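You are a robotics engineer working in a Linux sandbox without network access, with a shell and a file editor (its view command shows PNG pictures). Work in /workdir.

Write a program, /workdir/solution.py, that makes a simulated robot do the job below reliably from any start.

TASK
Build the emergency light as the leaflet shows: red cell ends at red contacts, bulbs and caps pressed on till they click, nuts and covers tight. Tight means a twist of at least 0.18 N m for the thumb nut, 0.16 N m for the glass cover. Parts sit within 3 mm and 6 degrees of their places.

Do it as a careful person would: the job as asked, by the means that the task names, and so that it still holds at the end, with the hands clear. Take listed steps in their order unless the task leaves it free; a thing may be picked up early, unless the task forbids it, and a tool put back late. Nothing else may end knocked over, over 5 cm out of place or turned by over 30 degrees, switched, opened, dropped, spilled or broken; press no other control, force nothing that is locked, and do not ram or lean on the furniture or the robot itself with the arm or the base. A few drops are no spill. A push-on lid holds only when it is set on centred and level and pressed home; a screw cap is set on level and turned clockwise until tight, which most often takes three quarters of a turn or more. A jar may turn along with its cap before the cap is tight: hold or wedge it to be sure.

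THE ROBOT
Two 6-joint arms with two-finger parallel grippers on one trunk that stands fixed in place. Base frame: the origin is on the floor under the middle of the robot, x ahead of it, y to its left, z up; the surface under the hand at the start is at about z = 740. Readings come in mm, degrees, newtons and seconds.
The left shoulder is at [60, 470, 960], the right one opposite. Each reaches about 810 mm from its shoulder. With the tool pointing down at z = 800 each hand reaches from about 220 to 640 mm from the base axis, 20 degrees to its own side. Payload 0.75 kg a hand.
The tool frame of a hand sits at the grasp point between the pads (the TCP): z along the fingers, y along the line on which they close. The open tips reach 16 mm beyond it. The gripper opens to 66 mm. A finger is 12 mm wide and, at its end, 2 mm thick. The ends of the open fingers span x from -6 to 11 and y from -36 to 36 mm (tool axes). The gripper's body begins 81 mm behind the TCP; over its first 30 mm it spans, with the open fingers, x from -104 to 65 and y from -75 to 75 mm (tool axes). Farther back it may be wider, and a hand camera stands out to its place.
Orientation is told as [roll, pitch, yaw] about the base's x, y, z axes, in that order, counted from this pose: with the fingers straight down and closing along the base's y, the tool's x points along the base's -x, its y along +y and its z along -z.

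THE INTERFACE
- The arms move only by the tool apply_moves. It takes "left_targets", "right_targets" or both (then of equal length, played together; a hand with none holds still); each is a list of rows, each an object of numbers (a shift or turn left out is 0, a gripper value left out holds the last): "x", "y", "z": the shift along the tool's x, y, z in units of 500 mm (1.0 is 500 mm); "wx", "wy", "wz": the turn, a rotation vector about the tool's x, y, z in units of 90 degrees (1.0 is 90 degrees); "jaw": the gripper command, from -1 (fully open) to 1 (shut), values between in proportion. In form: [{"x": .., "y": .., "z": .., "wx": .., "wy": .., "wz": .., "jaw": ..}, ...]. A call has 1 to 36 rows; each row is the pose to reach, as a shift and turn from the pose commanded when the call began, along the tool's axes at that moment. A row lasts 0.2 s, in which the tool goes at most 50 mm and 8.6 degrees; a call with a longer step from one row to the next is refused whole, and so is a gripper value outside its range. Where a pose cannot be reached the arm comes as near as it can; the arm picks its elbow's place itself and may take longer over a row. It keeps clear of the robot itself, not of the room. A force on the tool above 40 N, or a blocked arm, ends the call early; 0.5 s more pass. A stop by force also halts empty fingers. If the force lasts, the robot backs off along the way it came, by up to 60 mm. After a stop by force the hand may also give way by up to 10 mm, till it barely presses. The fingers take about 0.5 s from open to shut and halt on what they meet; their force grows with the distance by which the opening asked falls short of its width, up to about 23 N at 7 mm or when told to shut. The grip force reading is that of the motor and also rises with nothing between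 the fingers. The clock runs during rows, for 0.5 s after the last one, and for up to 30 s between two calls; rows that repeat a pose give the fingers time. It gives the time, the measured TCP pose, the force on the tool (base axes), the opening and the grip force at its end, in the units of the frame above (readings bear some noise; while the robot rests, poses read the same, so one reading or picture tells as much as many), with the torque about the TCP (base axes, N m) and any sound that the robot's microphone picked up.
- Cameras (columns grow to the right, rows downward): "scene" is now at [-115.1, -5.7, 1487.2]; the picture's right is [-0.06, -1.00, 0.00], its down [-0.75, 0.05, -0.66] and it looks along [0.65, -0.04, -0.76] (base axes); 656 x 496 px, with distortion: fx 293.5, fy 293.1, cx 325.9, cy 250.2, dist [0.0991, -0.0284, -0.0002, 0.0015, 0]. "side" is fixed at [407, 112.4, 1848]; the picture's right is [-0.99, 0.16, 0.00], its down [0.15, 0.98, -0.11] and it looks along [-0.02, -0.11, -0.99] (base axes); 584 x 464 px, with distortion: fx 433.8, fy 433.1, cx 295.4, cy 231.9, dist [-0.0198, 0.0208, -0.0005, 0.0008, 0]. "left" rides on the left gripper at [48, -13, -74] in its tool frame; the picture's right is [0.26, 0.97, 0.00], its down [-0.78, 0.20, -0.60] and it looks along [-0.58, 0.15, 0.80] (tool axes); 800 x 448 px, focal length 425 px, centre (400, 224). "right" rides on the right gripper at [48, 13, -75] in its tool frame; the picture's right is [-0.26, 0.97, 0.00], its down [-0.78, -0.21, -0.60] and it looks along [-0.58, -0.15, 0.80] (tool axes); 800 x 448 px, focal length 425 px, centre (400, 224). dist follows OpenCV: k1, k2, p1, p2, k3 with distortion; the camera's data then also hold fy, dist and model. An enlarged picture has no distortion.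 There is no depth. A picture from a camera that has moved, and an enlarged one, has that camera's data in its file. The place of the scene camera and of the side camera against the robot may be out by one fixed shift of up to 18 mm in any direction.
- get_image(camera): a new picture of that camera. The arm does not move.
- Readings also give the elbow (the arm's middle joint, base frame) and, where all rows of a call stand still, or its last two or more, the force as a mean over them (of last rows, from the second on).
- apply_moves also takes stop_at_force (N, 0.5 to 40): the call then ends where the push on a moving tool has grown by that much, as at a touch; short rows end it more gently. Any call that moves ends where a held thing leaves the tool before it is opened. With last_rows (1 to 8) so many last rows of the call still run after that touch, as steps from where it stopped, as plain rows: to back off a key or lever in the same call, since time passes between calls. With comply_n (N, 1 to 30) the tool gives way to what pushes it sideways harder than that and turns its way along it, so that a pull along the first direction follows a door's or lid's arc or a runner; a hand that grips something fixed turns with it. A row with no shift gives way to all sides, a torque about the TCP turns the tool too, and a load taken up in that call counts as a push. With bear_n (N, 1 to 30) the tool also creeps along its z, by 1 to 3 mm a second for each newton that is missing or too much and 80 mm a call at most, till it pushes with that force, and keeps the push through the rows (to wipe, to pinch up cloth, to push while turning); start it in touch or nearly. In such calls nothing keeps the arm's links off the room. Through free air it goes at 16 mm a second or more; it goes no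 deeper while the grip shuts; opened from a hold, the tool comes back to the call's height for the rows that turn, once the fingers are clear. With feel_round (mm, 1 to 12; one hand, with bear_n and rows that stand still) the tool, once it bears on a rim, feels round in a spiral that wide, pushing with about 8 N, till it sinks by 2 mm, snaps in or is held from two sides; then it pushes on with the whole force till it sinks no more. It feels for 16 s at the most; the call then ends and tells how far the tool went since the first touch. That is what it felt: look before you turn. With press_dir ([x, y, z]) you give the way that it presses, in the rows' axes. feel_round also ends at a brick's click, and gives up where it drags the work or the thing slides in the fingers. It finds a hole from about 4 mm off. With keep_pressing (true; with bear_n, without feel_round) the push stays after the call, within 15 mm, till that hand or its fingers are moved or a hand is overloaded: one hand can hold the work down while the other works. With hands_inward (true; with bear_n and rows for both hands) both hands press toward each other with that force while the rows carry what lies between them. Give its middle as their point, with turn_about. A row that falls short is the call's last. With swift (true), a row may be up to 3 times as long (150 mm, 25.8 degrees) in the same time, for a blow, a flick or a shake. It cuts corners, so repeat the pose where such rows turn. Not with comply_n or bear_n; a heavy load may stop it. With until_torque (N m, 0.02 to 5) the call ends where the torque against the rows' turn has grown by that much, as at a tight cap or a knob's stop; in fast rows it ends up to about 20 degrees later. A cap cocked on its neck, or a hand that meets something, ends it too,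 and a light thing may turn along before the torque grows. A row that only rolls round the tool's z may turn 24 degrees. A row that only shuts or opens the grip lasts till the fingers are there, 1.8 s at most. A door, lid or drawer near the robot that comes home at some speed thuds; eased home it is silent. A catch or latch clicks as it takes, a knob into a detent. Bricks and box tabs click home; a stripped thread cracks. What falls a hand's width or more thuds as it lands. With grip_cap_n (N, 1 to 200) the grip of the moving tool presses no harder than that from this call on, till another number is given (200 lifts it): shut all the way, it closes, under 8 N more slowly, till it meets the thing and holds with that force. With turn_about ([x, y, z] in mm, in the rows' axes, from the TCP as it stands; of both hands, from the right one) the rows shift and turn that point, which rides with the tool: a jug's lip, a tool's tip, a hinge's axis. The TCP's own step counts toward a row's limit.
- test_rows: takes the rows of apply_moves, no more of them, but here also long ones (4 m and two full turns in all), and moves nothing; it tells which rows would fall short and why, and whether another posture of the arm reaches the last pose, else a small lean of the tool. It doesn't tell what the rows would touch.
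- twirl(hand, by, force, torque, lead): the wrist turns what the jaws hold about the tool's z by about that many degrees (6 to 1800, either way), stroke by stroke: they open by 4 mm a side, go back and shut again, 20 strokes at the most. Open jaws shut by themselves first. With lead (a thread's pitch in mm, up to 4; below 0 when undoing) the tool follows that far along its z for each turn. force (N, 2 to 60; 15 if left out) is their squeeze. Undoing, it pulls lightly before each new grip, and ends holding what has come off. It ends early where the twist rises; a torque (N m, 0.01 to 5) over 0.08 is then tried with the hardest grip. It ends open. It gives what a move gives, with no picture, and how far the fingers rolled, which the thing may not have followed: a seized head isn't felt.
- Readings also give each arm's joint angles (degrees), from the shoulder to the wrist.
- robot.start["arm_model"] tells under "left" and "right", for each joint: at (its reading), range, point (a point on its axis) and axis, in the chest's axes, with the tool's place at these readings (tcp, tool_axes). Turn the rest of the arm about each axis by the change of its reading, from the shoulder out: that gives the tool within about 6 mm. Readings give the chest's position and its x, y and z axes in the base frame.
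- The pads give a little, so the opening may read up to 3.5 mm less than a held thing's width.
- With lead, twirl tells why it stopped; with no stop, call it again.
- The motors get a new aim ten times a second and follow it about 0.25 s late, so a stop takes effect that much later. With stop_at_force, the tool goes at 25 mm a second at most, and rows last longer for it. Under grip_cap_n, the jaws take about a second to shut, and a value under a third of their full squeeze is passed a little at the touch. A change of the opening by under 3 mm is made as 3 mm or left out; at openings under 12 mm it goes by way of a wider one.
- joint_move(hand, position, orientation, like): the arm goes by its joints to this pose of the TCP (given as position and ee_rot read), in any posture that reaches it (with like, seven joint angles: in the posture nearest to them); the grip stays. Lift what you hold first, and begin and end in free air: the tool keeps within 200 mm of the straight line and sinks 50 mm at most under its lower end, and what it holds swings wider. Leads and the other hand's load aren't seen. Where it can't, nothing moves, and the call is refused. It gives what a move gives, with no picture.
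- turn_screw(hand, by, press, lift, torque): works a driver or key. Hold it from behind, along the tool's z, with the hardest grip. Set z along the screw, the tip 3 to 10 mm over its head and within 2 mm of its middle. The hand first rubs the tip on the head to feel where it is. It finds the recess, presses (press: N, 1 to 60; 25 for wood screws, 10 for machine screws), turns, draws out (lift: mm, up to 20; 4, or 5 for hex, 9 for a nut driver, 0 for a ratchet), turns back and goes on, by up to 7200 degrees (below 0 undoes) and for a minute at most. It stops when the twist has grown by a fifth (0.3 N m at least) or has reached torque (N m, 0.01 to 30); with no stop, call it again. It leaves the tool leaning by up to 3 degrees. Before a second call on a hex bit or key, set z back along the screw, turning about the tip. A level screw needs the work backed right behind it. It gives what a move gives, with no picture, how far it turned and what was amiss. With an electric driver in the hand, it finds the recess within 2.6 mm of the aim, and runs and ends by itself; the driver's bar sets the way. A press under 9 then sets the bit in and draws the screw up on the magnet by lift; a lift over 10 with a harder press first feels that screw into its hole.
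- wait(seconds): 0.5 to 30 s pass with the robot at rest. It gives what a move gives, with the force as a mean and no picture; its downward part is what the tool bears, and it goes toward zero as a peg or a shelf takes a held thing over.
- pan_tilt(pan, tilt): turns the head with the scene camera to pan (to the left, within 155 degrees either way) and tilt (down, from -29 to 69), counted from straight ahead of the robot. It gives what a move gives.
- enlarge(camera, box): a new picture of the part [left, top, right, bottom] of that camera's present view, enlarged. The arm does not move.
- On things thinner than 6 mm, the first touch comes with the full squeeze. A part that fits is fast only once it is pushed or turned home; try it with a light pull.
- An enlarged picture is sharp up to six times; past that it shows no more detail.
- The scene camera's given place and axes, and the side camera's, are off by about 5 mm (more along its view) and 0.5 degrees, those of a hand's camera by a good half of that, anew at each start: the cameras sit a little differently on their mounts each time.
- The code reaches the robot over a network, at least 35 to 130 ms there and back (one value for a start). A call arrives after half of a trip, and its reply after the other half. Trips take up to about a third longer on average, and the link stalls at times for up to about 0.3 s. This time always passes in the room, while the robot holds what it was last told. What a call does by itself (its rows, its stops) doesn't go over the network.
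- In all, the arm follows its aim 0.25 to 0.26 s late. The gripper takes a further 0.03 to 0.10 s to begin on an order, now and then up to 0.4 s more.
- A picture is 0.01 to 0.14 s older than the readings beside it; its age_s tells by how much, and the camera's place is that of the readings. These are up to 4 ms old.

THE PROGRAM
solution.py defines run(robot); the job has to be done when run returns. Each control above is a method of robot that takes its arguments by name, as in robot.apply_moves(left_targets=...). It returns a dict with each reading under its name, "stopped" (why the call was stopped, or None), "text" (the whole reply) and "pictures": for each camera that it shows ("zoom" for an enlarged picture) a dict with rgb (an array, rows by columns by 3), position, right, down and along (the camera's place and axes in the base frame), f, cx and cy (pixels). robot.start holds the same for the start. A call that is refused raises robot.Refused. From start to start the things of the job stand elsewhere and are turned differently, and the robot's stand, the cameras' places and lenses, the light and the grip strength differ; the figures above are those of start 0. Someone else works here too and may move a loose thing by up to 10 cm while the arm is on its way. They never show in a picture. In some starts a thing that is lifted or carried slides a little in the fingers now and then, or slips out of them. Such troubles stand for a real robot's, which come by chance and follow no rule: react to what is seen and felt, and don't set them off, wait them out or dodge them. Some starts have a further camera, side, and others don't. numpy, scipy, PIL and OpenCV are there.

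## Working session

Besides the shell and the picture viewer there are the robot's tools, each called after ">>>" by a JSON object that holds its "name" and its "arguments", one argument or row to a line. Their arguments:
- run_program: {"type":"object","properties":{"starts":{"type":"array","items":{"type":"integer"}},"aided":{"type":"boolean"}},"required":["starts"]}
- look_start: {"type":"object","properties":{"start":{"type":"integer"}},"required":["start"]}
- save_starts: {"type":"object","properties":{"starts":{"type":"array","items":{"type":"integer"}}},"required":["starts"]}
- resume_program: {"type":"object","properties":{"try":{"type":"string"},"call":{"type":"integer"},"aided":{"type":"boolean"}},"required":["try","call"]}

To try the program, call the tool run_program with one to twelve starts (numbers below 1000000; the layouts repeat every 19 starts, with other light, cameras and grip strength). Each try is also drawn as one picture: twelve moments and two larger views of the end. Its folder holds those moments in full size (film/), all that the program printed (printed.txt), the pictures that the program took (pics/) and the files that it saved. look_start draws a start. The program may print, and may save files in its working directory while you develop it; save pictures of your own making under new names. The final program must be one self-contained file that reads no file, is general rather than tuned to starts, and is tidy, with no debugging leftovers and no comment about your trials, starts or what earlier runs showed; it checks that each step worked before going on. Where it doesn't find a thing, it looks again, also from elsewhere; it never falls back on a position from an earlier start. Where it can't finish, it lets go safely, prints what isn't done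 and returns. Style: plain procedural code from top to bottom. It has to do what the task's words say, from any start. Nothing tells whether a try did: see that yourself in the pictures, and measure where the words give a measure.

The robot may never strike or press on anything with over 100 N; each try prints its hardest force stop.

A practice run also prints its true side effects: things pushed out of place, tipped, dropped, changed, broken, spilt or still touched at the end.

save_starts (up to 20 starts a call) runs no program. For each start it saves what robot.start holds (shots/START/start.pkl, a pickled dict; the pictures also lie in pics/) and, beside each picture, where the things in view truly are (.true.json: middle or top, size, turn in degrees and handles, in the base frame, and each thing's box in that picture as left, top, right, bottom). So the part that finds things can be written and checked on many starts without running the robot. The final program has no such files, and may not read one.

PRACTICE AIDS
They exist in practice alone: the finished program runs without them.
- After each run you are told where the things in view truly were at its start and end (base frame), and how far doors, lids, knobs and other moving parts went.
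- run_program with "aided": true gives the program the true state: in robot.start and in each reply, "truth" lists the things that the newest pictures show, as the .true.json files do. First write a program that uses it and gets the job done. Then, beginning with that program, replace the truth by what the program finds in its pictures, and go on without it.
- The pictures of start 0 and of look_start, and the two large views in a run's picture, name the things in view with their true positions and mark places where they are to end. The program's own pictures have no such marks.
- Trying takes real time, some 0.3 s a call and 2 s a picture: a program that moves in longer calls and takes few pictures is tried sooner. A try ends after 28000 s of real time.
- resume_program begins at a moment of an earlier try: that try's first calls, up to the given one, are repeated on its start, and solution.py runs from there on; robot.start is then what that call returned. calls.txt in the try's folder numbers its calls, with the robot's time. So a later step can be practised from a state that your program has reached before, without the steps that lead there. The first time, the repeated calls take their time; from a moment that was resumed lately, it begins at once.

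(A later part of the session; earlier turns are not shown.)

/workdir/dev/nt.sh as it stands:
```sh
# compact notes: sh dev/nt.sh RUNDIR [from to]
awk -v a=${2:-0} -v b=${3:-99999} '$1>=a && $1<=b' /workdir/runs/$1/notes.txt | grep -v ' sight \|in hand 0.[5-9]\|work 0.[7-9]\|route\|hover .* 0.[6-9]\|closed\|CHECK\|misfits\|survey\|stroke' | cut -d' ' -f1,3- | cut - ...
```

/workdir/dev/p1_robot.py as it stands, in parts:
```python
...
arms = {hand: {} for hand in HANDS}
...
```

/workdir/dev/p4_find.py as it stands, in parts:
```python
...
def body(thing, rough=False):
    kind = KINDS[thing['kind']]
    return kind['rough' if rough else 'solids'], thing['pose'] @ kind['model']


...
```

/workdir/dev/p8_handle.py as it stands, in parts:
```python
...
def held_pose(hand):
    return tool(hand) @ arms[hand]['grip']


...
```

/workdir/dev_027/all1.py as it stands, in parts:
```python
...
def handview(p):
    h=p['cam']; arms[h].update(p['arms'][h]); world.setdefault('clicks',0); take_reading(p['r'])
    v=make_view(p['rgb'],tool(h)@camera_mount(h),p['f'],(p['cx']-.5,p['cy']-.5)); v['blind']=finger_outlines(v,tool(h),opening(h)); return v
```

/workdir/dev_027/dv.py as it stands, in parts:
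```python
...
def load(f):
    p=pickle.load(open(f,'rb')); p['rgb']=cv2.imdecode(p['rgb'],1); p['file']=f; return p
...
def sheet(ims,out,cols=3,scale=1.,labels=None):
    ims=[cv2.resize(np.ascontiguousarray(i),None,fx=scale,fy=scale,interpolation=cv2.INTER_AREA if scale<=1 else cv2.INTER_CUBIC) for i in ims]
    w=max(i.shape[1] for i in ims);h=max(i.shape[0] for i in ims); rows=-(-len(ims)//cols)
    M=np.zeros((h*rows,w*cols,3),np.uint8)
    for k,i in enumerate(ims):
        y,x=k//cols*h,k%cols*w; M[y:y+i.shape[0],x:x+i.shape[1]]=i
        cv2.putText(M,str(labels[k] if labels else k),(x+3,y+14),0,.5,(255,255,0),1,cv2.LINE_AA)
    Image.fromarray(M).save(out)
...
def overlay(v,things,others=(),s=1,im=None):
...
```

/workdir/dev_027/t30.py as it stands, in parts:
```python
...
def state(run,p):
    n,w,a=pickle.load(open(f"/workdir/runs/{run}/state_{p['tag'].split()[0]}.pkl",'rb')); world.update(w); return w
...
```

```bash
cd /workdir; cat dev/p8_handle.py
```

```text
# ---------------------------------------------------------------- taking and placing

# Heights of a thing's foot over its seat: where it is clear of all, where it meets its guides, and where it comes to rest.
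HEIGHTS = {'cell': (48, 15.6, 0), 'surge module': (48, 4, 0), 'mains terminal': (48, 4, 0), 'charger module': (48, 4, 0),
           'front plate': (35, 16, 0), 'thumb nut': (35, 12, 6), 'green cap': (30, 6, 1), 'red cap': (30, 6, 1),
           'bulb': (40, 7, 1.5), 'reflector': (42, 10, 0), 'glass cover': (50, 10, 5)}
TIGHT = {'thumb nut': 0.18, 'glass cover': 0.16}


def locate(view, thing, doubt):
    """Fits a thing that stands within so many millimetres of its noted place; gives its pose and the share of edges found."""
    kind, others = KINDS[thing['kind']], neighbours(thing, world['things'])
    reach = doubt * view['f'] / np.linalg.norm(thing['pose'][:3, 3] - view['T'][:3, 3])
    yaws = (0,) if not kind['fold'] else (-7, 0, 7, 180) if thing['kind'] == 'cell' else (-4, 0, 4)
    tries = [shift_search(view, kind['solids'], T @ kind['model'], others, reach, reach / 16) for T in turned(thing['pose'], yaws)]
    spread = (8, 8, 3 if thing['kind'] == 'cell' else 0.7, 0.5, 0.5, 8)
    T, quality, _ = fit([dict(view, plain=0.6)], kind['solids'], max(tries, key=lambda t: t[0])[1], others, spread, (12, 8, 5, 3))
    return T @ inverse(kind['model']), quality


def held_pose(hand):
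    return tool(hand) @ arms[hand]['grip']


def holding(hand):
    """The opening of the fingers tells whether the thing is still between them."""
    return -5 < opening(hand) - arms[hand]['plan']['width'] < 3


def check_hold(hand):
    if not holding(hand):
        raise Trouble(f"the {hand} hand has no proper hold of the {arms[hand]['held']['kind']}")


def check_grip(hand, view):
    """Fits the held thing to a view of the hand's camera, and notes how it sits in the fingers; it may have slid down in them."""
    check_hold(hand)
    arm, thing, fits = arms[hand], arms[hand]['held'], []
    spread, reaches = ((3, 3, 2, 5, 5, 5), (30, 20, 12, 8, 5, 3)) if reach_of(thing) > 100 else ((2, 2, 1, 1.5, 1.5, 1.5), (12, 8, 5, 3))
    for drop in (0, 2.5, 5, 7.5):
        thing['pose'] = shifted(held_pose(hand), -drop * UP)
        pose, quality = refit([dict(view, plain=0.6)], thing, world['things'], spread, reaches, spacing=3.0)
        fits.append((quality - (0.05 + 0.008 * drop) * (drop > 0), inverse(tool(hand)) @ pose))
    quality, grip = max(fits, key=lambda found: found[0])
    note('in hand', quality, gap_between(grip, arm['grip']), opening(hand), np.array([f[0] for f in fits]) * 10)
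    if quality > 0.4:
        arm['grip'] = grip
    thing['pose'] = held_pose(hand)


def check_work(view):
    """Fits the housing, or the plate once it covers the housing, to a hand's view."""
    base = support()
    prior = levelled(base['pose'], TABLE_Z + base['seat'][2, 3])
    pose, quality = refit([view], base, world['things'], (6, 6, 2, 0.6, 0.6, 3), (16, 10, 6, 3), prior=prior)
    if quality < 0.6:
        trial = dict(base, pose=locate(view, base, 15)[0])
        pose, quality = max((pose, quality), refit([view], trial, [thing for thing in world['things'] if thing is not base], (6, 6, 2, 0.6, 0.6, 3), (10, 6, 3)),
                            key=lambda found: found[1])
    note('work', quality, gap_between(pose, base['pose']))
    if quality < 0.45:
        raise Trouble('the housing is not where it was')
    move_work(pose)


def look_at_work(hand):
    """One picture tells both where the housing is and how the thing sits in the fingers."""
    view = hand_view(hand)
    check_grip(hand, view)
    if arms[hand]['held']['kind'] != 'front plate':
        check_work(view)


def rise(hand, height=LIFT):
    slide(hand, within_reach(hand, shifted(tool(hand), height * UP)))


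def take(plan, T):
    """Lowers the open fingers round a thing and closes them on it."""
    hand, thing, name = plan['hand'], plan['thing'], plan['thing']['kind']
    above = shifted(T, (KINDS[name]['height'] - GRIP_HEIGHT[name] + 12) * UP)
    slide(hand, above, plan['gap'])
    settle(hand, above, 2.0, 2)
    slide(hand, T)
    settle(hand, T, 1.8, 2)
    miss = gap_between(tool(hand), T)
    if np.linalg.norm(miss[:3]) > 5:
        raise Trouble(f'the fingers do not get round the {name}')
    set_jaws(hand, 0)
    note('closed', opening(hand), plan['width'], miss, world['reading'][hand + '_gripper_force'])
    grip = frame(p=(inverse(tool(hand)) @ T)[:3, 3] * (1, 0, 1)) @ inverse(plan['grip'])
    arms[hand].update(held=thing, grip=grip, plan=plan, origin=levelled(tool(hand) @ grip, thing['pose'][2, 3]))
    check_hold(hand)


def hover(hand, T, name, gap):
    """Brings a hand over the pose that it is to take up, and gives its view."""
    make_way(hand)
    go(hand, hover_over(T, name), gap)
    return hand_view(hand)


def grasp(plan):
    """Looks at a thing from close by and closes the fingers on it. Gives False if it lies so differently that a new plan is due."""
    thing, name, noted = plan['thing'], plan['thing']['kind'], plan['thing']['pose']
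    view = hover(plan['hand'], plan['pick'], name, min(plan['gap'] + 20, 66))
    if 'seat' in thing:
        check_work(view)
    else:
        pose, quality = locate(view, thing, 18)
        note('hover', name, quality, gap_between(pose, noted))
        if quality < 0.5:
            forget(thing)
            world['misses'].append(thing)
            raise Trouble(f'the {name} is not where it was')
        thing['pose'] = levelled(pose)
    change = gap_between(thing['pose'], noted)
    if np.linalg.norm(change[:2]) > 9 or abs(change[5]) > 15:
        return False
    take(plan, thing['pose'] @ inverse(noted) @ plan['pick'])
    return True


def lift_off(hand):
    """Lifts the held thing; one that lies under the edge of the robot's platform is drawn out first."""
    arm = arms[hand]
    outward = np.array([overhang(arm['held']), 0, 0])
    if outward.any():
        rise(hand, 10)
        slide(hand, shifted(tool(hand), outward))
        arm['origin'] = shifted(arm['origin'], outward)
    rise(hand)
    check_grip(hand, hand_view(hand))
    if np.linalg.norm(turn_of(arm['grip'][:3, :3] @ arm['plan']['grip'][:3, :3])) > 12:
        raise Trouble(f"the {arm['held']['kind']} has turned in the fingers")


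def release(hand):
    """Opens the fingers a little and lifts them off the thing."""
    arm = arms[hand]
    thing, arm['held'] = arm['held'], None
    thing['pose'] = tool(hand) @ arm['grip']
    relax(hand)
    set_jaws(hand, min(arm['plan']['width'] + 7, 66))
    rise(hand, KINDS[thing['kind']]['height'] - GRIP_HEIGHT[thing['kind']] + 30)


def carry_to(hand, pose, **options):
    slide(hand, pose @ inverse(arms[hand]['grip']), **options)


def set_down(hand, pose):
    """Sets the held thing down on the table, or where it came from."""
    thing = arms[hand]['held']
    go(hand, within_reach(hand, shifted(pose, 35 * UP) @ inverse(arms[hand]['grip'])))
    check_grip(hand, hand_view(hand))
    carry_to(hand, shifted(pose, 7 * UP))
    carry_to(hand, shifted(pose, -1.5 * UP), stride=5, free=False)
    note('down', gap_between(held_pose(hand), pose))
    release(hand)
    thing['pose'] = levelled(thing['pose'], pose[2, 3])


def set_in(hand, seat):
    """Lowers the held thing into its seat. If it stops on an edge, it is lifted and aimed anew, and in the end it feels its way."""
    name = arms[hand]['held']['kind']
    clear, entry, rest = HEIGHTS[name]
    go(hand, seat_pose(seat, clear) @ inverse(arms[hand]['grip']))
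    look_at_work(hand)
    settle(hand, seat_pose(seat, clear - 5) @ inverse(arms[hand]['grip']), 4.0, 1)
    for attempt in range(6):
        carry_to(hand, seat_pose(seat, entry + 5))
        look_at_work(hand)
        settle(hand, seat_pose(seat, entry + 3) @ inverse(arms[hand]['grip']), 1.7 if attempt == 0 else 1.0, 2)
        before = gap_between(held_pose(hand), seat_pose(seat))
        carry_to(hand, seat_pose(seat, rest - 2.5), stride=5, free=False)
        note('in', attempt, before, gap_between(held_pose(hand), seat_pose(seat)), np.array(world['reading'][hand + '_wrist_force']))
        if attempt > 1 and not seated(hand, seat, rest):
            play(hand, [arms[hand]['aim']] * 3, bear_n=6, feel_round=4, press_dir=(-tool(hand)[2, :3]).tolist())
            note('felt', gap_between(held_pose(hand), seat_pose(seat)))
        if seated(hand, seat, rest):
            return
    raise Trouble(f'the {name} does not go into its place')


def seated(hand, seat, rest):
    miss = gap_between(held_pose(hand), seat_pose(seat, rest))
    return miss[2] < 2.2 and np.linalg.norm(miss[:2]) < 5


def twist(hand):
    """The clockwise torque that the wrist keeps up, from three readings."""
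    readings = [world['reading']] + [ask('wait', seconds=0.5) for _ in range(2)]
    return np.mean([reading[hand + '_torque'][2] for reading in readings])


def roll_left(hand):
    return 160 + SIDE[hand] * arms[hand]['aim'][5]


def grip_anew(hand, thing, back, look=False):
    """Opens the fingers, rolls them back and closes them again on the axis of a nut or cover."""
    set_jaws(hand, min(arms[hand]['plan']['width'] + 12, 66))
    roll(hand, -back, 23)
    if look:
        check_work(hand_view(hand))
    pose = seat_pose(thing['seat'], thing['thread'])
    settle(hand, level(*pose[:3, 3], heading(held_pose(hand))) @ inverse(arms[hand]['grip']), 2.0, 2)
    set_jaws(hand, 0)
    check_hold(hand)


def tighten(hand, wanted):
    """Turns on by small steps till the wrist keeps up that torque; gives the most that it was.

    The fingers may slip over a facet of the grip before they find their best hold on the next one.
    """
    twists = [0.0]
    while twists[-1] < wanted and len(twists) < 13 and roll_left(hand) > 0 and opening(hand) > arms[hand]['plan']['width'] - 2.5:
        roll(hand, 5 if twists[-1] < 0.15 else 3, 5)
        twists.append(twist(hand))
    note('twists', np.array(twists) * 100, opening(hand))
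    return max(twists)


def spin(hand, thing):
    """One quick stroke down the thread. It ends where the twist grows: at the thread's end, or at a jam, which is undone."""
    by, before, pitch = roll_left(hand), joints(hand)[5], PITCH[thing['kind']]
    stiff = roll(hand, by, 18, pitch * by / 360, until_torque=0.1)['stopped'] or world['reading'][hand + '_torque'][2] > 0.13
    thing['thread'] = max(thing['thread'] - pitch * abs(joints(hand)[5] - before) / 360, 0)
    note('stroke', joints(hand)[5], thing['thread'], gap_between(held_pose(hand), seat_pose(thing['seat']))[:5], world['reading'][hand + '_torque'][2], bool(stiff))
    check_hold(hand)
    thing['snug'] = bool(stiff) and thing['thread'] < 1.8
    if stiff:
        relax(hand)
    if stiff and not thing['snug']:
        back = min(320 - roll_left(hand), 180)
        roll(hand, -back, 18)
        thing['thread'] += pitch * back / 360


def screw_on(hand, thing):
    """Turns the held nut or cover down its thread stroke by stroke, till the wrist's torque shows that it is tight."""
    name = thing['kind']
    relax(hand)
    for stroke in range(int(1.2 * HEIGHTS[name][2] / PITCH[name]) + 8):
        if thing['snug']:
            grip_anew(hand, thing, max(130 - roll_left(hand), 10), look=True)
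            most = tighten(hand, TIGHT[name] + 0.1)
            thing.update(fast=most > TIGHT[name] + 0.06, snug=most > 0.13)
            if thing['fast']:
                return
        else:
            if stroke:
                grip_anew(hand, thing, 320 - roll_left(hand))
            spin(hand, thing)
    if not thing['snug']:
        del thing['seat']
    raise Trouble(f'the {name} does not get tight')


def unseat(thing, pose, why):
    """Notes that a thing has missed its seat, so that it is taken up again."""
    del thing['seat']
    thing.update(pose=levelled(pose), astray=True)
    raise Trouble(f"the {thing['kind']} {why}")


def touch(thing, gap):
    """Sets the fingertips on the top of a thing in its seat; gives the hand and by how much the top stands too high."""
    hand, T = plan_touch(thing, gap)
    on_thing = inverse(thing['pose']) @ T
    check_work(hover(hand, T, thing['kind'], 50))
    T = thing['pose'] @ on_thing
    slide(hand, shifted(T, 14 * UP), gap)
    slide(hand, shifted(T, 7 * UP), gap)
    settle(hand, shifted(T, 6 * UP), 1.3, 3)
    slide(hand, shifted(T, -2.5 * UP), stride=4, free=False)
    note('touch', hand, np.degrees(np.arccos(-T[2, 2])), gap_between(tool(hand), T), np.array(world['reading'][hand + '_wrist_force']))
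    return hand, tool(hand)[2, 3] - T[2, 3]


def clicked(thing):
    return world['clicks'] > thing['clicks']


def press_home(thing):
    """Presses a cap or a bulb down with the fingertips, harder each time, till it clicks."""
    hand, _ = touch(thing, 12 if thing['kind'] == 'bulb' else 0)
    q, T = joints(hand), tool(hand)
    for force in (7, 12, 17, 22, 27):
        if not clicked(thing) and np.linalg.norm(gap_between(tool(hand), T)[:2]) < 4:
            bear_down(hand, q, fingertip(T[:3, :3]), force)
            note('press', force, gap_between(tool(hand), T)[:3], np.array(world['reading'][hand + '_wrist_force']), clicked(thing))
    relax(hand)
    rise(hand, 30)
    set_jaws(hand, 50)
    return hand


def check_seat(hand, thing):
    """Looks whether a thing sits in its place."""
    view = hand_view(hand)
    check_work(view)
    pose, quality = locate(view, thing, 6)
    note('seen', thing['kind'], quality, gap_between(pose, thing['pose']))


def shift_work(plan):
    """Slides the housing over the table."""
    hand = plan['hand']
    if grasp(plan):
        tow(hand, shifted(tool(hand), (plan['goal'] - held_pose(hand))[:3, 3] * (1, 1, 0)))
        note('towed', gap_between(held_pose(hand), plan['goal']))
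        release(hand)
        move_work(levelled(support()['pose'], TABLE_Z + support()['seat'][2, 3]))
        check_work(hand_view(hand))
```

```bash
cd /workdir; cat dev/p9_job.py dev/harness.py dev/full.py; cat dev/e21.py
```

```text
# ---------------------------------------------------------------- the job

def install(plan):
    """Brings the held thing to its seat, screws it on if it has a thread, and lets go."""
    hand, thing, name = plan['hand'], plan['thing'], plan['thing']['kind']
    seat, clicks = inverse(seat_pose(np.eye(4))) @ plan['goal'], world['clicks']
    set_in(hand, seat)
    thing.update(seat=seat, thread=HEIGHTS[name][2], snug=False, fast=name not in TIGHT and name not in CLICKING, clicks=clicks, presses=0)
    if name in TIGHT:
        screw_on(hand, thing)
    release(hand)
    thing['pose'] = seat_pose(seat)
    check_seat(hand, thing)


def secure(thing):
    """Makes a thing fast that has been set in, and makes sure of its seat."""
    name = thing['kind']
    if name in POCKETS:
        hand, height = touch(thing, 14)
        rise(hand, 30)
        if height > 2.2:
            unseat(thing, shifted(thing['pose'], height * UP), 'stands on the rim of its pocket')
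    elif name in CLICKING:
        if not clicked(thing):
            thing['presses'] += 1
            check_seat(press_home(thing), thing)
        thing['fast'] = clicked(thing)
        if not thing['fast'] and thing['presses'] > 2:
            unseat(thing, thing['pose'], 'has not clicked')
    elif not thing['fast']:
        plan = cheapest(plan_carry(hand, thing, alike(name, thing['pose']), True) for hand in HANDS)
        if plan['cost'] == np.inf:
            raise Trouble(f'no hand reaches the {name}')
        if grasp(dict(plan, pick=shifted(plan['pick'], thing['thread'] * UP))):
            screw_on(plan['hand'], thing)
            release(plan['hand'])
            thing['pose'] = seat_pose(thing['seat'])
    thing['sure'] = thing['fast']


def choose(name):
    """The next move for a kind of thing: to a seat, to a spot on the way there, or a slide of the housing towards the hands."""
    plan = plan_shift(name, 3.5) if world['slides'].count(name) < 2 else dict(cost=np.inf)
    if plan['cost'] < np.inf:
        world['slides'].append(name)
        return dict(plan, shift=True)
    goals = [T for seat in free_seats(name) for T in alike(name, seat_pose(seat))]
    plan = cheapest(plan_carry(hand, thing, goals, name in PITCH) for hand in HANDS for thing in loose(name))
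    if plan['cost'] > 7 and not plan.get('thing', {}).get('relayed'):
        plan = cheapest([plan, plan_relay(name, goals)])
    if plan['cost'] == np.inf:
        raise Trouble(f'the hands find no way to bring a {name} to its place')
    return plan


def advance(name):
    if not loose(name):
        search(name)
    plan = choose(name)
    hand = plan['hand']
    note('=====', name, hand, 'shift' if 'shift' in plan else 'relay' if 'relay' in plan else '', plan['cost'], np.degrees(np.arccos(-plan['grip'][2, 2])), plan['thing']['pose'][:2, 3], plan['goal'][:2, 3], joints_for(hand, plan['goal'] @ plan['grip']))
    if 'shift' in plan:
        shift_work(plan)
    elif grasp(plan):
        lift_off(hand)
        if 'relay' in plan:
            set_down(hand, plan['goal'])
            plan['thing']['relayed'] = True
        else:
            install(plan)


def free_hands():
    """Puts back what a hand still holds and lifts the hands clear."""
    for hand in HANDS:
        arm, thing = arms[hand], arms[hand]['held']
        if thing and 'seat' not in thing and holding(hand):
            rise(hand)
            set_down(hand, arm['origin'])
        elif thing:
            release(hand)
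            if 'seat' in thing:
                move_work(levelled(support()['pose'], TABLE_Z + support()['seat'][2, 3]))
            else:
                forget(thing)
        elif tool(hand)[2, 3] < 880:
            rise(hand)


def unsure(name):
    return [thing for thing in things_of(name) if 'seat' in thing and not thing.get('sure')]


def complete(name):
    """Fills all seats of one kind; after a setback it frees the hands, looks the table over and tries again."""
    setbacks, trouble = 0, None
    for _ in range(40):
        try:
            if trouble:
                free_hands()
                survey()
                trouble = None
            if unsure(name):
                secure(unsure(name)[0])
            elif free_seats(name):
                advance(name)
            else:
                return
        except Trouble as error:
            setbacks, trouble = setbacks + 1, error
            note('TROUBLE', trouble)
            if setbacks > 7:
                raise
            print(f'Trying again: {trouble}.')
    raise Trouble(f'the {name} keeps getting away')


def run(robot):
    wake(robot)
    try:
        get_bearings()
        for name in ORDER:
            if name in ('cell', 'thumb nut'):
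                survey()
            complete(name)
        print('The emergency light is built.')
    except Trouble as trouble:
        missing = [name for name in ORDER if free_seats(name) or unsure(name)]
        print(f"Stopped: {trouble}. Not done: {', '.join(missing)}.")
        free_hands()
    for hand in HANDS:
        park(hand)

# ======== development harness
import json as _json, pickle as _pickle, time as _time
np.set_printoptions(precision=2, suppress=True, linewidth=200)
DEV = dict(n=0, tag='', t0=_time.time())
class Spy:
    def __init__(self, robot):
        self.robot, self.start, self.Refused = robot, robot.start, robot.Refused
    def __getattr__(self, name):
        def f(**kw):
            try:
                r = getattr(self.robot, name)(**kw)
            except self.Refused as e:
                open('log.jsonl', 'a').write(_json.dumps(dict(n=DEV['n'], name=name, refused=str(e)))+'\n'); raise
            DEV['n'] += 1
            if 'truth' in r: DEV['truth'] = r['truth']
            kw2 = {k: (dict(n=len(v), last=v[-1]) if k.endswith('_targets') else v) for k, v in kw.items()}
            open('log.jsonl', 'a').write(_json.dumps(dict(n=DEV['n'], name=name, tag=DEV['tag'], kw=kw2, aim={h: arms[h].get('aim') for h in HANDS},
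                r={k: v for k, v in r.items() if k not in ('pictures', 'truth')}), default=lambda o: np.asarray(o).tolist())+'\n')
            if name in ('get_image', 'enlarge'):
                p = r['pictures']['zoom' if name == 'enlarge' else kw['camera']]
                _pickle.dump(dict(p, rgb=cv2.imencode('.jpg', p['rgb'], [cv2.IMWRITE_JPEG_QUALITY, 97, cv2.IMWRITE_JPEG_SAMPLING_FACTOR, cv2.IMWRITE_JPEG_SAMPLING_FACTOR_444])[1], cam=kw['camera'], tag=DEV['tag'], truth=r.get('truth'), arms={h: {k: v for k, v in arms[h].items()} for h in HANDS},
                    r={k: v for k, v in (r if 'left_position' in r else world['reading']).items() if k not in ('pictures', 'text', 'truth', 'arm_model')}), open(f"p{DEV['n']:04d}.pkl", 'wb'))
            return r
        return f
def _fmt(a):
    if isinstance(a, (float, np.floating)): return '%.2f' % a
    if isinstance(a, np.ndarray): return '[' + ' '.join('%.1f' % x for x in a.ravel()) + ']'
    if isinstance(a, (list, tuple)): return '(' + ' '.join(_fmt(x) for x in a) + ')'
    return str(a)
def note(*a):
    open('notes.txt', 'a').write('%d t%.0f ' % (DEV['n'], world['reading']['time']) + ' '.join(_fmt(x) for x in a) + '\n')
def checkpoint(name):
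    _pickle.dump((DEV['n'], {k: v for k, v in world.items() if k not in ('robot', 'reading')}, arms), open(f'state_{name}.pkl', 'wb')); note('CHECKPOINT', name)
def restore(robot, path):
    n, w, a = _pickle.load(open(path, 'rb')); DEV['n'] = n
    world.update(w); world.update(robot=Spy(robot), reading=robot.start)
    for h in HANDS: arms[h].update(a[h]); arms[h].setdefault('held', None)
    world.setdefault('clicks', 0); world.setdefault('slides', []); world.setdefault('misses', []); world.setdefault('scene', world.get('cam')); take_reading(robot.start)
def tell(hand, what=''):
    r = world['reading']; note(what, 'F', np.array(r[hand + '_wrist_force']), 'M', np.array(r[hand + '_torque']) * 100, 'gap', r[hand + '_finger_gap'], r['stopped'], '|', ' '.join(l for l in r['text'].split('\n') if not l.startswith(('left_', 'right_', 'left joints', 'right joints', 'time', 'chest', 'head')))[:260])
def truth_of(hand, thing):
    hand_view(hand); T = [t for t in DEV.get('truth') or [] if thing['kind'] in t['name']]; H = [t for t in DEV.get('truth') or [] if 'housing' in t['name']]
    if T and H:
        t = min(T, key=lambda t: np.linalg.norm(np.array(t['centre']) - thing['pose'][:3, 3])); Hp = level(*H[0]['centre'][:2], 740, H[0]['yaw'])
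        note('TRUTH', thing['kind'], carry(inverse(Hp), t['centre']), 'foot', t['foot_top_z'][0] - 740, t['foot_top_z'][1] - 740, 'yaw', t['yaw'] - H[0]['yaw'], 'tilt', t['tilt'])
def restore_at(robot, run, state, call):
    restore(robot, f'/workdir/runs/{run}/state_{state}.pkl'); DEV['n'] = call
    d = next(d for d in map(_json.loads, open(f'/workdir/runs/{run}/log.jsonl')) if d['n'] == call + 1)
    for h in HANDS: arms[h]['aim'] = np.array(d['aim'][h])
_run, _complete = run, complete
def complete(name):
    checkpoint(name.split()[0]); DEV['tag']=name; _complete(name)
def run(robot):
    _run(Spy(robot)); note('END', _time.time()-DEV['t0'], _time.process_time())
def run(robot):
    restore_at(robot, '029_start0', 'red', 647)
    for hand, shift in (('left', (10, -35, 0)), ('right', (0, -70, 0)), ('left', (0, 90, 0))):
        base = support(); shift_work(plan_carry(hand, base, [shifted(base['pose'], shift)]))
```

```bash
cd /workdir; sh dev/nt.sh 034_start30 | sed -n 1,75p
```

```text
52 ===== cell left shift 2.38 16.00 [465.8 -51.6] [435.8 -1.6] [49.1 37.8 89.4 12.4 42.1 -51.9]
58 tow [-29.7 49.8 0.0] 5.00 [14.1 -18.4 -11.5] [0.1 0.1 0.2 -0.7] False
59 tow [-23.9 40.4 -0.0] 4.39 [13.7 -19.3 -9.8] [0.0 0.0 0.2 -0.9] False
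60 tow [-17.5 31.0 -0.0] 3.71 [13.6 -19.1 -11.0] [0.1 0.1 0.2 -0.8] False
61 tow [-11.1 22.4 -0.0] 3.17 [13.8 -18.3 -10.8] [-0.0 0.0 -0.0 -0.8] False
62 tow [-5.1 13.8 0.0] 2.69 [12.1 -17.0 -11.3] [0.0 -0.1 -0.2 -0.8] False
62 towed [-1.0 -6.6 0.1 -0.4 0.3 -0.7]
66 ===== cell left  2.57 0.00 [509.7 195.0] [435.9 77.4] [47.4 52.1 62.7 -3.4 65.5 46.3]
83 in 0 [-0.7 -0.2 18.0 0.0 0.0 -0.0] [0.2 -0.5 0.6 -0.2 -0.2 0.1] [2.3 -0.2 8.3]
87 seen cell 0.97 [0.6 -0.1 -0.9 -0.0 -0.0 -0.1]
87 ===== cell left  2.58 0.00 [515.0 410.2] [435.5 44.8] [49.8 57.8 51.3 -3.4 71.2 48.8]
104 in 0 [-0.7 -0.0 17.0 -0.2 0.1 -0.2] [0.8 -0.2 0.7 0.0 -0.0 0.0] [-12.8 15.5 5.9]
108 seen cell 0.92 [2.0 0.3 -1.8 0.0 0.0 0.3]
108 ===== cell left  3.83 8.00 [502.0 153.5] [435.1 12.1] [54.1 59.7 47.6 -10.2 68.1 55.4]
124 in 0 [-0.1 -0.4 20.0 -0.0 -0.1 -0.0] [0.9 -0.4 -0.1 -0.1 -0.1 0.2] [-2.4 2.8 6.7]
128 seen cell 0.96 [0.7 -0.1 -1.2 0.0 0.0 -0.1]
128 ===== cell left  14.48 32.00 [667.2 233.3] [434.8 -21.1] [62.9 57.8 57.1 -38.3 54.0 80.3]
139 in hand 0.43 [1.6 0.8 2.0 0.6 -0.0 0.9] 16.70 [3.0 4.3 3.0 2.5]
148 in 0 [-1.9 -0.5 15.8 0.1 0.1 -0.1] [0.7 -0.3 4.5 0.5 -0.5 -0.6] [-10.0 18.6 11.6]
150 in hand 0.34 [4.7 0.3 6.1 -0.0 -0.1 -0.1] 16.70 [3.2 3.0 2.1 3.4]
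153 in 1 [1.5 -1.2 22.1 -0.3 -0.2 0.4] [0.8 -0.3 4.8 -0.0 -0.8 -0.3] [-2.9 2.9 11.9]
155 in hand 0.35 [-0.5 -0.4 0.1 -0.5 0.0 -0.8] 16.70 [3.5 2.8 2.4 3.5]
158 in 2 [1.6 -1.5 21.8 -0.5 -0.1 0.0] [3.5 -0.2 4.7 -0.0 -0.7 -0.4] [-3.7 6.4 10.6]
159 felt [3.8 1.2 4.1 -1.9 -1.9 -1.4]
161 in hand 0.44 [3.8 -0.1 6.4 -0.3 -0.1 -0.4] 16.70 [3.0 2.4 2.1 4.4]
164 in 3 [0.6 1.9 17.8 -0.1 -0.2 0.1] [2.2 0.4 -1.9 0.2 -0.2 -0.1] [-7.4 16.4 4.6]
168 seen cell 0.55 [7.1 1.0 0.5 0.0 -0.0 2.4]
168 ===== surge module left relay 7.82 0.00 [411.6 335.2] [260.0 140.0] [60.6 28.7 111.3 -3.7 40.2 -29.6]
181 down [0.6 0.0 -0.5 -0.2 -0.1 0.1]
184 ===== surge module right  4.51 24.00 [260.6 140.0] [462.1 -91.8] [50.7 44.8 80.2 -29.3 43.6 68.5]
200 in 0 [0.7 0.2 8.4 -0.2 -0.2 0.1] [2.5 2.5 4.0 0.5 -0.8 0.4] [1.2 2.2 11.4]
205 in 1 [1.9 0.7 8.9 0.2 -0.5 -0.1] [0.9 -1.0 -0.7 -0.2 -0.1 0.4] [-2.7 -4.6 6.1]
209 seen surge module 0.88 [-0.9 -0.2 0.0 -0.0 -0.0 0.5]
216 touch right 0.24 [1.0 0.7 -0.4 0.3 -0.3 -0.0] [-5.4 -5.2 7.0]
217 ===== mains terminal left relay 8.89 0.00 [380.0 161.0] [260.0 140.0] [60.6 29.0 111.3 -3.7 39.9 -29.6]
230 down [-0.7 1.0 1.9 0.4 0.2 -0.2]
233 ===== mains terminal right  5.21 24.00 [259.3 141.0] [407.4 -90.7] [56.2 40.0 90.6 -34.2 41.0 79.1]
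236 hover mains terminal 0.14 [16.8 19.9 0.0 0.0 -0.0 -4.5]
236 TROUBLE the mains terminal is not where it was
244 ===== mains terminal left relay 8.96 0.00 [291.1 216.7] [260.0 140.0] [60.6 29.0 111.3 -3.7 39.9 -29.6]
255 down [1.7 -0.2 2.0 -0.2 -0.1 0.1]
258 ===== mains terminal right  5.22 24.00 [261.7 139.8] [407.4 -90.7] [56.2 40.0 90.6 -34.2 41.0 79.1]
276 in 0 [-0.9 -0.1 6.4 -0.2 -0.0 0.1] [-0.3 0.6 1.4 -0.3 -0.2 0.1] [-11.2 -13.3 13.1]
280 seen mains terminal 0.92 [1.1 0.2 0.1 -0.0 0.0 -0.1]
285 touch right 0.30 [1.2 0.3 -0.5 0.3 -0.3 0.2] [-9.5 -10.2 6.8]
286 ===== charger module left  13.44 40.00 [616.1 123.4] [433.9 -55.1] [66.8 63.5 47.2 -47.1 58.2 86.4]
303 in hand 0.42 [0.2 0.4 -0.0 -0.1 -0.1 -0.1] 17.10 [4.2 2.4 3.8 3.3]
303 work 0.58 [0.0 -0.2 0.1 0.1 -0.1 0.1]
306 in 0 [0.9 0.3 4.8 0.1 -0.1 -0.2] [2.2 -1.0 4.6 -0.2 -0.4 -0.1] [-9.0 18.5 9.7]
308 work 0.51 [0.4 0.1 -0.0 -0.0 -0.0 -0.0]
311 in 1 [0.4 0.2 7.9 -0.2 0.1 0.1] [2.1 -1.2 4.6 -0.4 -0.4 0.2] [-7.5 16.9 7.1]
313 work 0.49 [0.0 0.4 0.1 0.0 0.0 -0.1]
316 in 2 [-0.6 -1.2 8.8 0.0 0.0 -0.1] [1.3 -1.6 4.7 -0.2 -0.4 -0.1] [-1.6 1.2 7.5]
317 felt [-7.1 -0.0 1.6 -2.3 -4.1 -0.2]
319 work 0.58 [-0.7 -0.6 0.1 0.0 0.1 -0.1]
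322 in 3 [-5.5 0.3 1.7 0.7 0.7 -0.1] [-4.5 -1.4 1.0 0.1 0.2 0.1] [-13.5 11.0 11.0]
326 seen charger module 0.90 [0.7 0.0 0.1 0.0 -0.0 -0.0]
335 touch right 0.51 [1.4 1.6 0.0 0.1 -0.2 0.0] [-12.2 -13.9 4.7]
336 ===== front plate right  5.02 24.00 [290.5 -36.3] [435.8 -10.1] [58.5 51.4 61.1 -26.9 57.6 69.5]
352 in 0 [0.9 -0.3 20.1 -0.1 0.1 -0.3] [0.2 2.1 2.3 0.1 -0.4 0.2] [-6.4 -8.2 5.4]
357 in 1 [1.0 -0.3 19.4 0.1 -0.1 0.0] [2.3 1.9 9.6 1.3 -0.7 -1.0] [-3.9 -3.8 7.2]
362 in 2 [-0.2 -1.8 16.3 0.1 0.1 0.1] [0.4 1.8 2.5 0.2 -0.2 0.0] [-7.2 -10.4 1.0]
363 felt [-1.0 1.1 -0.2 2.0 -3.1 1.4]
367 seen front plate 0.86 [0.0 -0.0 -0.1 -0.0 -0.1 0.0]
374 ===== thumb nut left  1.16 0.00 [323.4 156.8] [433.9 121.0] [44.6 41.1 76.2 -3.9 62.3 -0.8]
388 in 0 [-0.5 -0.6 16.0 0.6 0.3 -0.1] [1.0 0.2 5.6 -0.1 -0.0 -0.0] [4.7 -5.9 10.6]
443 twists [0.0 10.3 6.3 20.3 36.7] 24.50
447 seen thumb nut 0.81 [1.8 -0.0 -0.0 -0.0 0.0 -0.0]
447 ===== thumb nut left relay 5.27 0.00 [270.7 262.3] [330.0 -20.0] [62.7 56.9 54.9 -3.7 68.4 2.5]
460 down [1.8 0.5 1.1 -0.0 -0.1 0.1]
463 ===== thumb nut right  1.10 0.00 [331.8 -19.5] [436.2 -137.0] [42.4 40.8 77.3 -2.4 62.8 -4.3]
484 in 0 [-0.1 0.5 15.0 0.1 -0.2 -0.1] [0.3 -0.1 6.4 0.2 0.0 -0.1] [0.3 -0.3 9.2]
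556 twists [0.0 -0.7 -0.3 10.3 9.3 12.0 7.3 6.0 8.0 8.0 6.3 9.7 9.0] 24.50
571 twists [0.0 29.7] 25.10
575 seen thumb nut 0.88 [1.0 0.0 0.0 -0.0 0.0 0.0]
```

```bash
cd /workdir; for s in 22 25 27 28 30 39; do echo == $s; grep -B2 TROUBLE runs/034_start$s/notes.txt | cut -c1-170; tail -1 runs/034_start$s/notes.txt; done
```

```text
== 22
314 t545 stroke -159.59 1.11 [3.2 0.6 1.8 1.0 0.5] 0.04 False
318 t557 stroke -159.48 0.22 [0.9 1.6 0.0 0.5 1.2] 0.03 False
322 t569 TROUBLE something has slipped out of the left hand
--
483 t839 route 2 20.11
486 t847 hover green cap 0.76 [0.1 -0.1 0.1 -0.0 -0.0 0.0]
492 t852 TROUBLE the fingers do not get round the green cap
776 t1274 END 871.71 136.09
== 25
113 t198 route 2 15.93
116 t203 hover cell 0.82 [0.6 0.4 -1.1 0.0 0.0 -1.4]
121 t208 TROUBLE the fingers do not get round the cell
--
502 t767 ===== green cap left  2.15 0.00 [303.7 8.6] [478.5 197.7] [31.7 38.7 77.5 3.3 65.2 -2.6]
505 t779 hover green cap 0.47 [1.7 -1.8 0.0 -0.0 0.0 0.0]
505 t779 TROUBLE the green cap is not where it was
--
677 t994 route 3 23.00
681 t1002 hover reflector 0.00 [-2.9 -19.0 0.0 0.0 -0.0 -0.0]
681 t1002 TROUBLE the reflector is not where it was
--
689 t1009 ===== reflector left  0.13 0.00 [297.6 -15.2] [457.4 137.5] [38.4 42.3 70.8 3.6 68.3 3.8]
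691 t1017 hover reflector 0.49 [0.0 -1.6 0.1 0.0 -0.0 -0.0]
691 t1017 TROUBLE the reflector is not where it was
--
699 t1024 ===== reflector left  0.13 0.00 [297.5 -15.2] [457.4 137.5] [38.4 42.3 70.8 3.6 68.3 3.8]
701 t1032 hover reflector 0.44 [0.6 -0.9 0.2 -0.1 0.0 -0.4]
701 t1032 TROUBLE the reflector is not where it was
--
788 t1154 ===== glass cover left  0.13 0.00 [291.5 100.4] [457.5 137.7] [38.4 41.8 72.0 3.6 67.6 3.8]
791 t1165 hover glass cover 0.49 [0.8 1.6 0.2 0.0 0.0 -0.0]
791 t1165 TROUBLE the glass cover is not where it was
--
868 t1288 route 2 14.34
871 t1294 hover glass cover 0.44 [8.2 -0.1 0.2 0.0 0.1 -0.0]
871 t1294 TROUBLE the glass cover is not where it was
934 t1388 END 928.44 131.46
== 27
252 t436 hover front plate 0.87 [-0.9 -0.4 1.2 0.1 0.1 -0.1]
256 t440 closed 23.80 24 [0.2 -0.2 1.2 0.1 -0.1 -0.1] 29.10
257 t442 TROUBLE something has slipped out of the left hand
727 t1197 END 827.94 131.23
== 28
799 t1303 END 891.22 129.20
== 30
233 t411 ===== mains terminal right  5.21 24.00 [259.3 141.0] [407.4 -90.7] [56.2 40.0 90.6 -34.2 41.0 79.1]
236 t424 hover mains terminal 0.14 [16.8 19.9 0.0 0.0 -0.0 -4.5]
236 t424 TROUBLE the mains terminal is not where it was
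--
735 t1189 route 3 21.14
739 t1197 hover reflector 0.49 [2.6 5.7 -0.1 0.1 -0.0 0.0]
739 t1197 TROUBLE the reflector is not where it was
879 t1408 END 1079.80 229.51
== 39
772 t1174 stroke -83.48 0 [-11.8 -3.7 0.2 -1.2 -0.5] -0.32 True
776 t1178 work 0.13 [0.0 -0.5 0.2 0.1 -0.1 -0.3]
776 t1178 TROUBLE the housing is not where it was
863 t1326 END 878.89 112.00
```

```bash
cd /workdir; cat dev/t30.py; cat dev/t34.py; cat dev/sh.py; awk '$1>=128 && $1<=170' runs/034_start30/notes.txt | cut -c1-170; ls runs/034_start30 | grep '^p01[3-6]'
```

```text
exec(open('/workdir/dev/all1.py').read())
def state(run,p):
    n,w,a=pickle.load(open(f"/workdir/runs/{run}/state_{p['tag'].split()[0]}.pkl",'rb')); world.update(w); return w
def inhand(run,n):
    p=load(f'/workdir/runs/{run}/p{n:04d}.pkl'); state(run,p); v=handview(p); h=p['cam']; th=arms[h]['held']; th['pose']=held_pose(h)
    oth=built()
    P,q=refit([v],th,oth,(2,2,1,1.5,1.5,1.5),(14,9,5,3),spacing=3.)
    g=gap_between(inverse(tool(h))@P,arms[h]['grip']); print(run,n,v['gain'],q,g)
    im=overlay(v,[body(dict(th,pose=P))],[body(o) for o in oth],s=2); c=(project(v,carry(P,(0,0,10)))*2).astype(int)
    im=cv2.copyMakeBorder(im,200,200,200,200,0); return im[c[1]:c[1]+400,c[0]:c[0]+400],'%s %d %.2f'%(run[-2:],n,q)
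if __name__=='__main__':
    o=[inhand(a.split(':')[0],int(a.split(':')[1])) for a in sys.argv[1:]]
    sheet([i for i,_ in o],'/workdir/v.png',4,labels=[l for _,l in o])
exec(open('/workdir/dev/t30.py').read().split("if __name__")[0])
ims=[];lab=[]
for a in sys.argv[1:]:
    run,n=a.split(':'); p=load(f'/workdir/runs/{run}/p{int(n):04d}.pkl'); state(run,p); v=handview(p); name=p['tag']
    c=on_level(v,np.array([400,200.]),760); th=min([t for t in world['things'] if t['kind']==name],key=lambda t:np.linalg.norm(t['pose'][:3,3]-c))
    r=[locate(dict(v,plain=pl),th,18) for pl in (0,.6)]; print(a,[(round(q,2),gap_between(P,th['pose']).round(1)) for P,q in r])
    ims.append(overlay(v,[body(dict(th,pose=r[0][0]))],[],s=1)); lab.append(a)
sheet(ims,'/workdir/v.png',2,1.,lab)
import sys; sys.path.insert(0,'/workdir/dev')
from dv import *
run=sys.argv[1]; ns=[int(a) for a in sys.argv[2:] if a.isdigit()]
fs=sorted(glob.glob(f'/workdir/runs/{run}/p*.pkl')); ps=[load(f) for f in fs if (int(f[-8:-4]) in ns if len(ns)!=2 else ns[0]<=int(f[-8:-4])<=ns[1])]
sheet([p['rgb'] for p in ps],'/workdir/v.png',2 if len(ps)<=6 else 3,1. if len(ps)<=4 else .8 if len(ps)<=6 else .6,[p['file'][-8:-4]+p['cam'] for p in ps])
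128 t215 work 0.94 [0.3 0.2 -0.0 0.1 0.1 0.1]
128 t215 seen cell 0.96 [0.7 -0.1 -1.2 0.0 0.0 -0.1]
128 t215 ===== cell left  14.48 32.00 [667.2 233.3] [434.8 -21.1] [62.9 57.8 57.1 -38.3 54.0 80.3]
128 t215 route 2 19.92
131 t248 hover cell 0.79 [-2.4 4.9 -2.4 -0.0 0.0 -0.7]
137 t254 closed 16.70 18 [0.9 0.2 1.6 -0.0 -0.1 -0.1] 27.90
139 t256 in hand 0.43 [1.6 0.8 2.0 0.6 -0.0 0.9] 16.70 [3.0 4.3 3.0 2.5]
139 t256 route 2 18.20
142 t260 in hand 0.51 [0.1 0.0 -0.0 -0.1 -0.0 -0.1] 16.70 [5.1 4.0 2.5 1.9]
142 t260 work 0.95 [-0.1 0.2 -0.5 0.2 -0.0 0.1]
145 t262 in hand 0.63 [0.1 0.1 -0.3 0.1 -0.0 0.2] 16.70 [6.3 5.1 2.6 2.0]
145 t262 work 0.88 [-0.2 -0.8 0.7 -0.0 -0.0 -0.0]
148 t266 in 0 [-1.9 -0.5 15.8 0.1 0.1 -0.1] [0.7 -0.3 4.5 0.5 -0.5 -0.6] [-10.0 18.6 11.6]
150 t267 in hand 0.34 [4.7 0.3 6.1 -0.0 -0.1 -0.1] 16.70 [3.2 3.0 2.1 3.4]
150 t267 work 0.83 [0.0 0.2 -0.2 0.0 -0.1 0.1]
153 t271 in 1 [1.5 -1.2 22.1 -0.3 -0.2 0.4] [0.8 -0.3 4.8 -0.0 -0.8 -0.3] [-2.9 2.9 11.9]
155 t272 in hand 0.35 [-0.5 -0.4 0.1 -0.5 0.0 -0.8] 16.70 [3.5 2.8 2.4 3.5]
155 t272 work 0.82 [0.1 -0.2 0.2 -0.0 -0.0 -0.0]
158 t276 in 2 [1.6 -1.5 21.8 -0.5 -0.1 0.0] [3.5 -0.2 4.7 -0.0 -0.7 -0.4] [-3.7 6.4 10.6]
159 t293 felt [3.8 1.2 4.1 -1.9 -1.9 -1.4]
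161 t294 in hand 0.44 [3.8 -0.1 6.4 -0.3 -0.1 -0.4] 16.70 [3.0 2.4 2.1 4.4]
161 t294 work 0.75 [-0.1 0.0 0.1 0.1 -0.1 0.0]
164 t298 in 3 [0.6 1.9 17.8 -0.1 -0.2 0.1] [2.2 0.4 -1.9 0.2 -0.2 -0.1] [-7.4 16.4 4.6]
168 t301 work 0.88 [0.3 0.2 -0.4 -0.2 0.2 0.0]
168 t301 seen cell 0.55 [7.1 1.0 0.5 0.0 -0.0 2.4]
168 t301 CHECKPOINT surge
168 t301 ===== surge module left relay 7.82 0.00 [411.6 335.2] [260.0 140.0] [60.6 28.7 111.3 -3.7 40.2 -29.6]
168 t301 route 2 23.30
p0131.pkl
p0139.pkl
p0142.pkl
p0145.pkl
p0150.pkl
p0155.pkl
p0161.pkl
p0168.pkl
```

```bash
cd /workdir; python - <<'E'
exec(open('/workdir/dev/t30.py').read().split("if __name__")[0])
ims=[];lab=[]
for n in (139,145,150,155,161,168):
    p=load(f'/workdir/runs/034_start30/p{n:04d}.pkl'); state('034_start30',p); v=handview(p); h=p['cam']; th=arms[h]['held']
    if th:
        th['pose']=held_pose(h); im=overlay(v,[body(th)],[],s=2)
    else: im=overlay(v,[],[],s=2)
    ims.append(im[150:800,400:1400]); lab.append(str(n))
sheet(ims,'/workdir/v.png',2,.75,lab)
E
```

```text
(no output)
```

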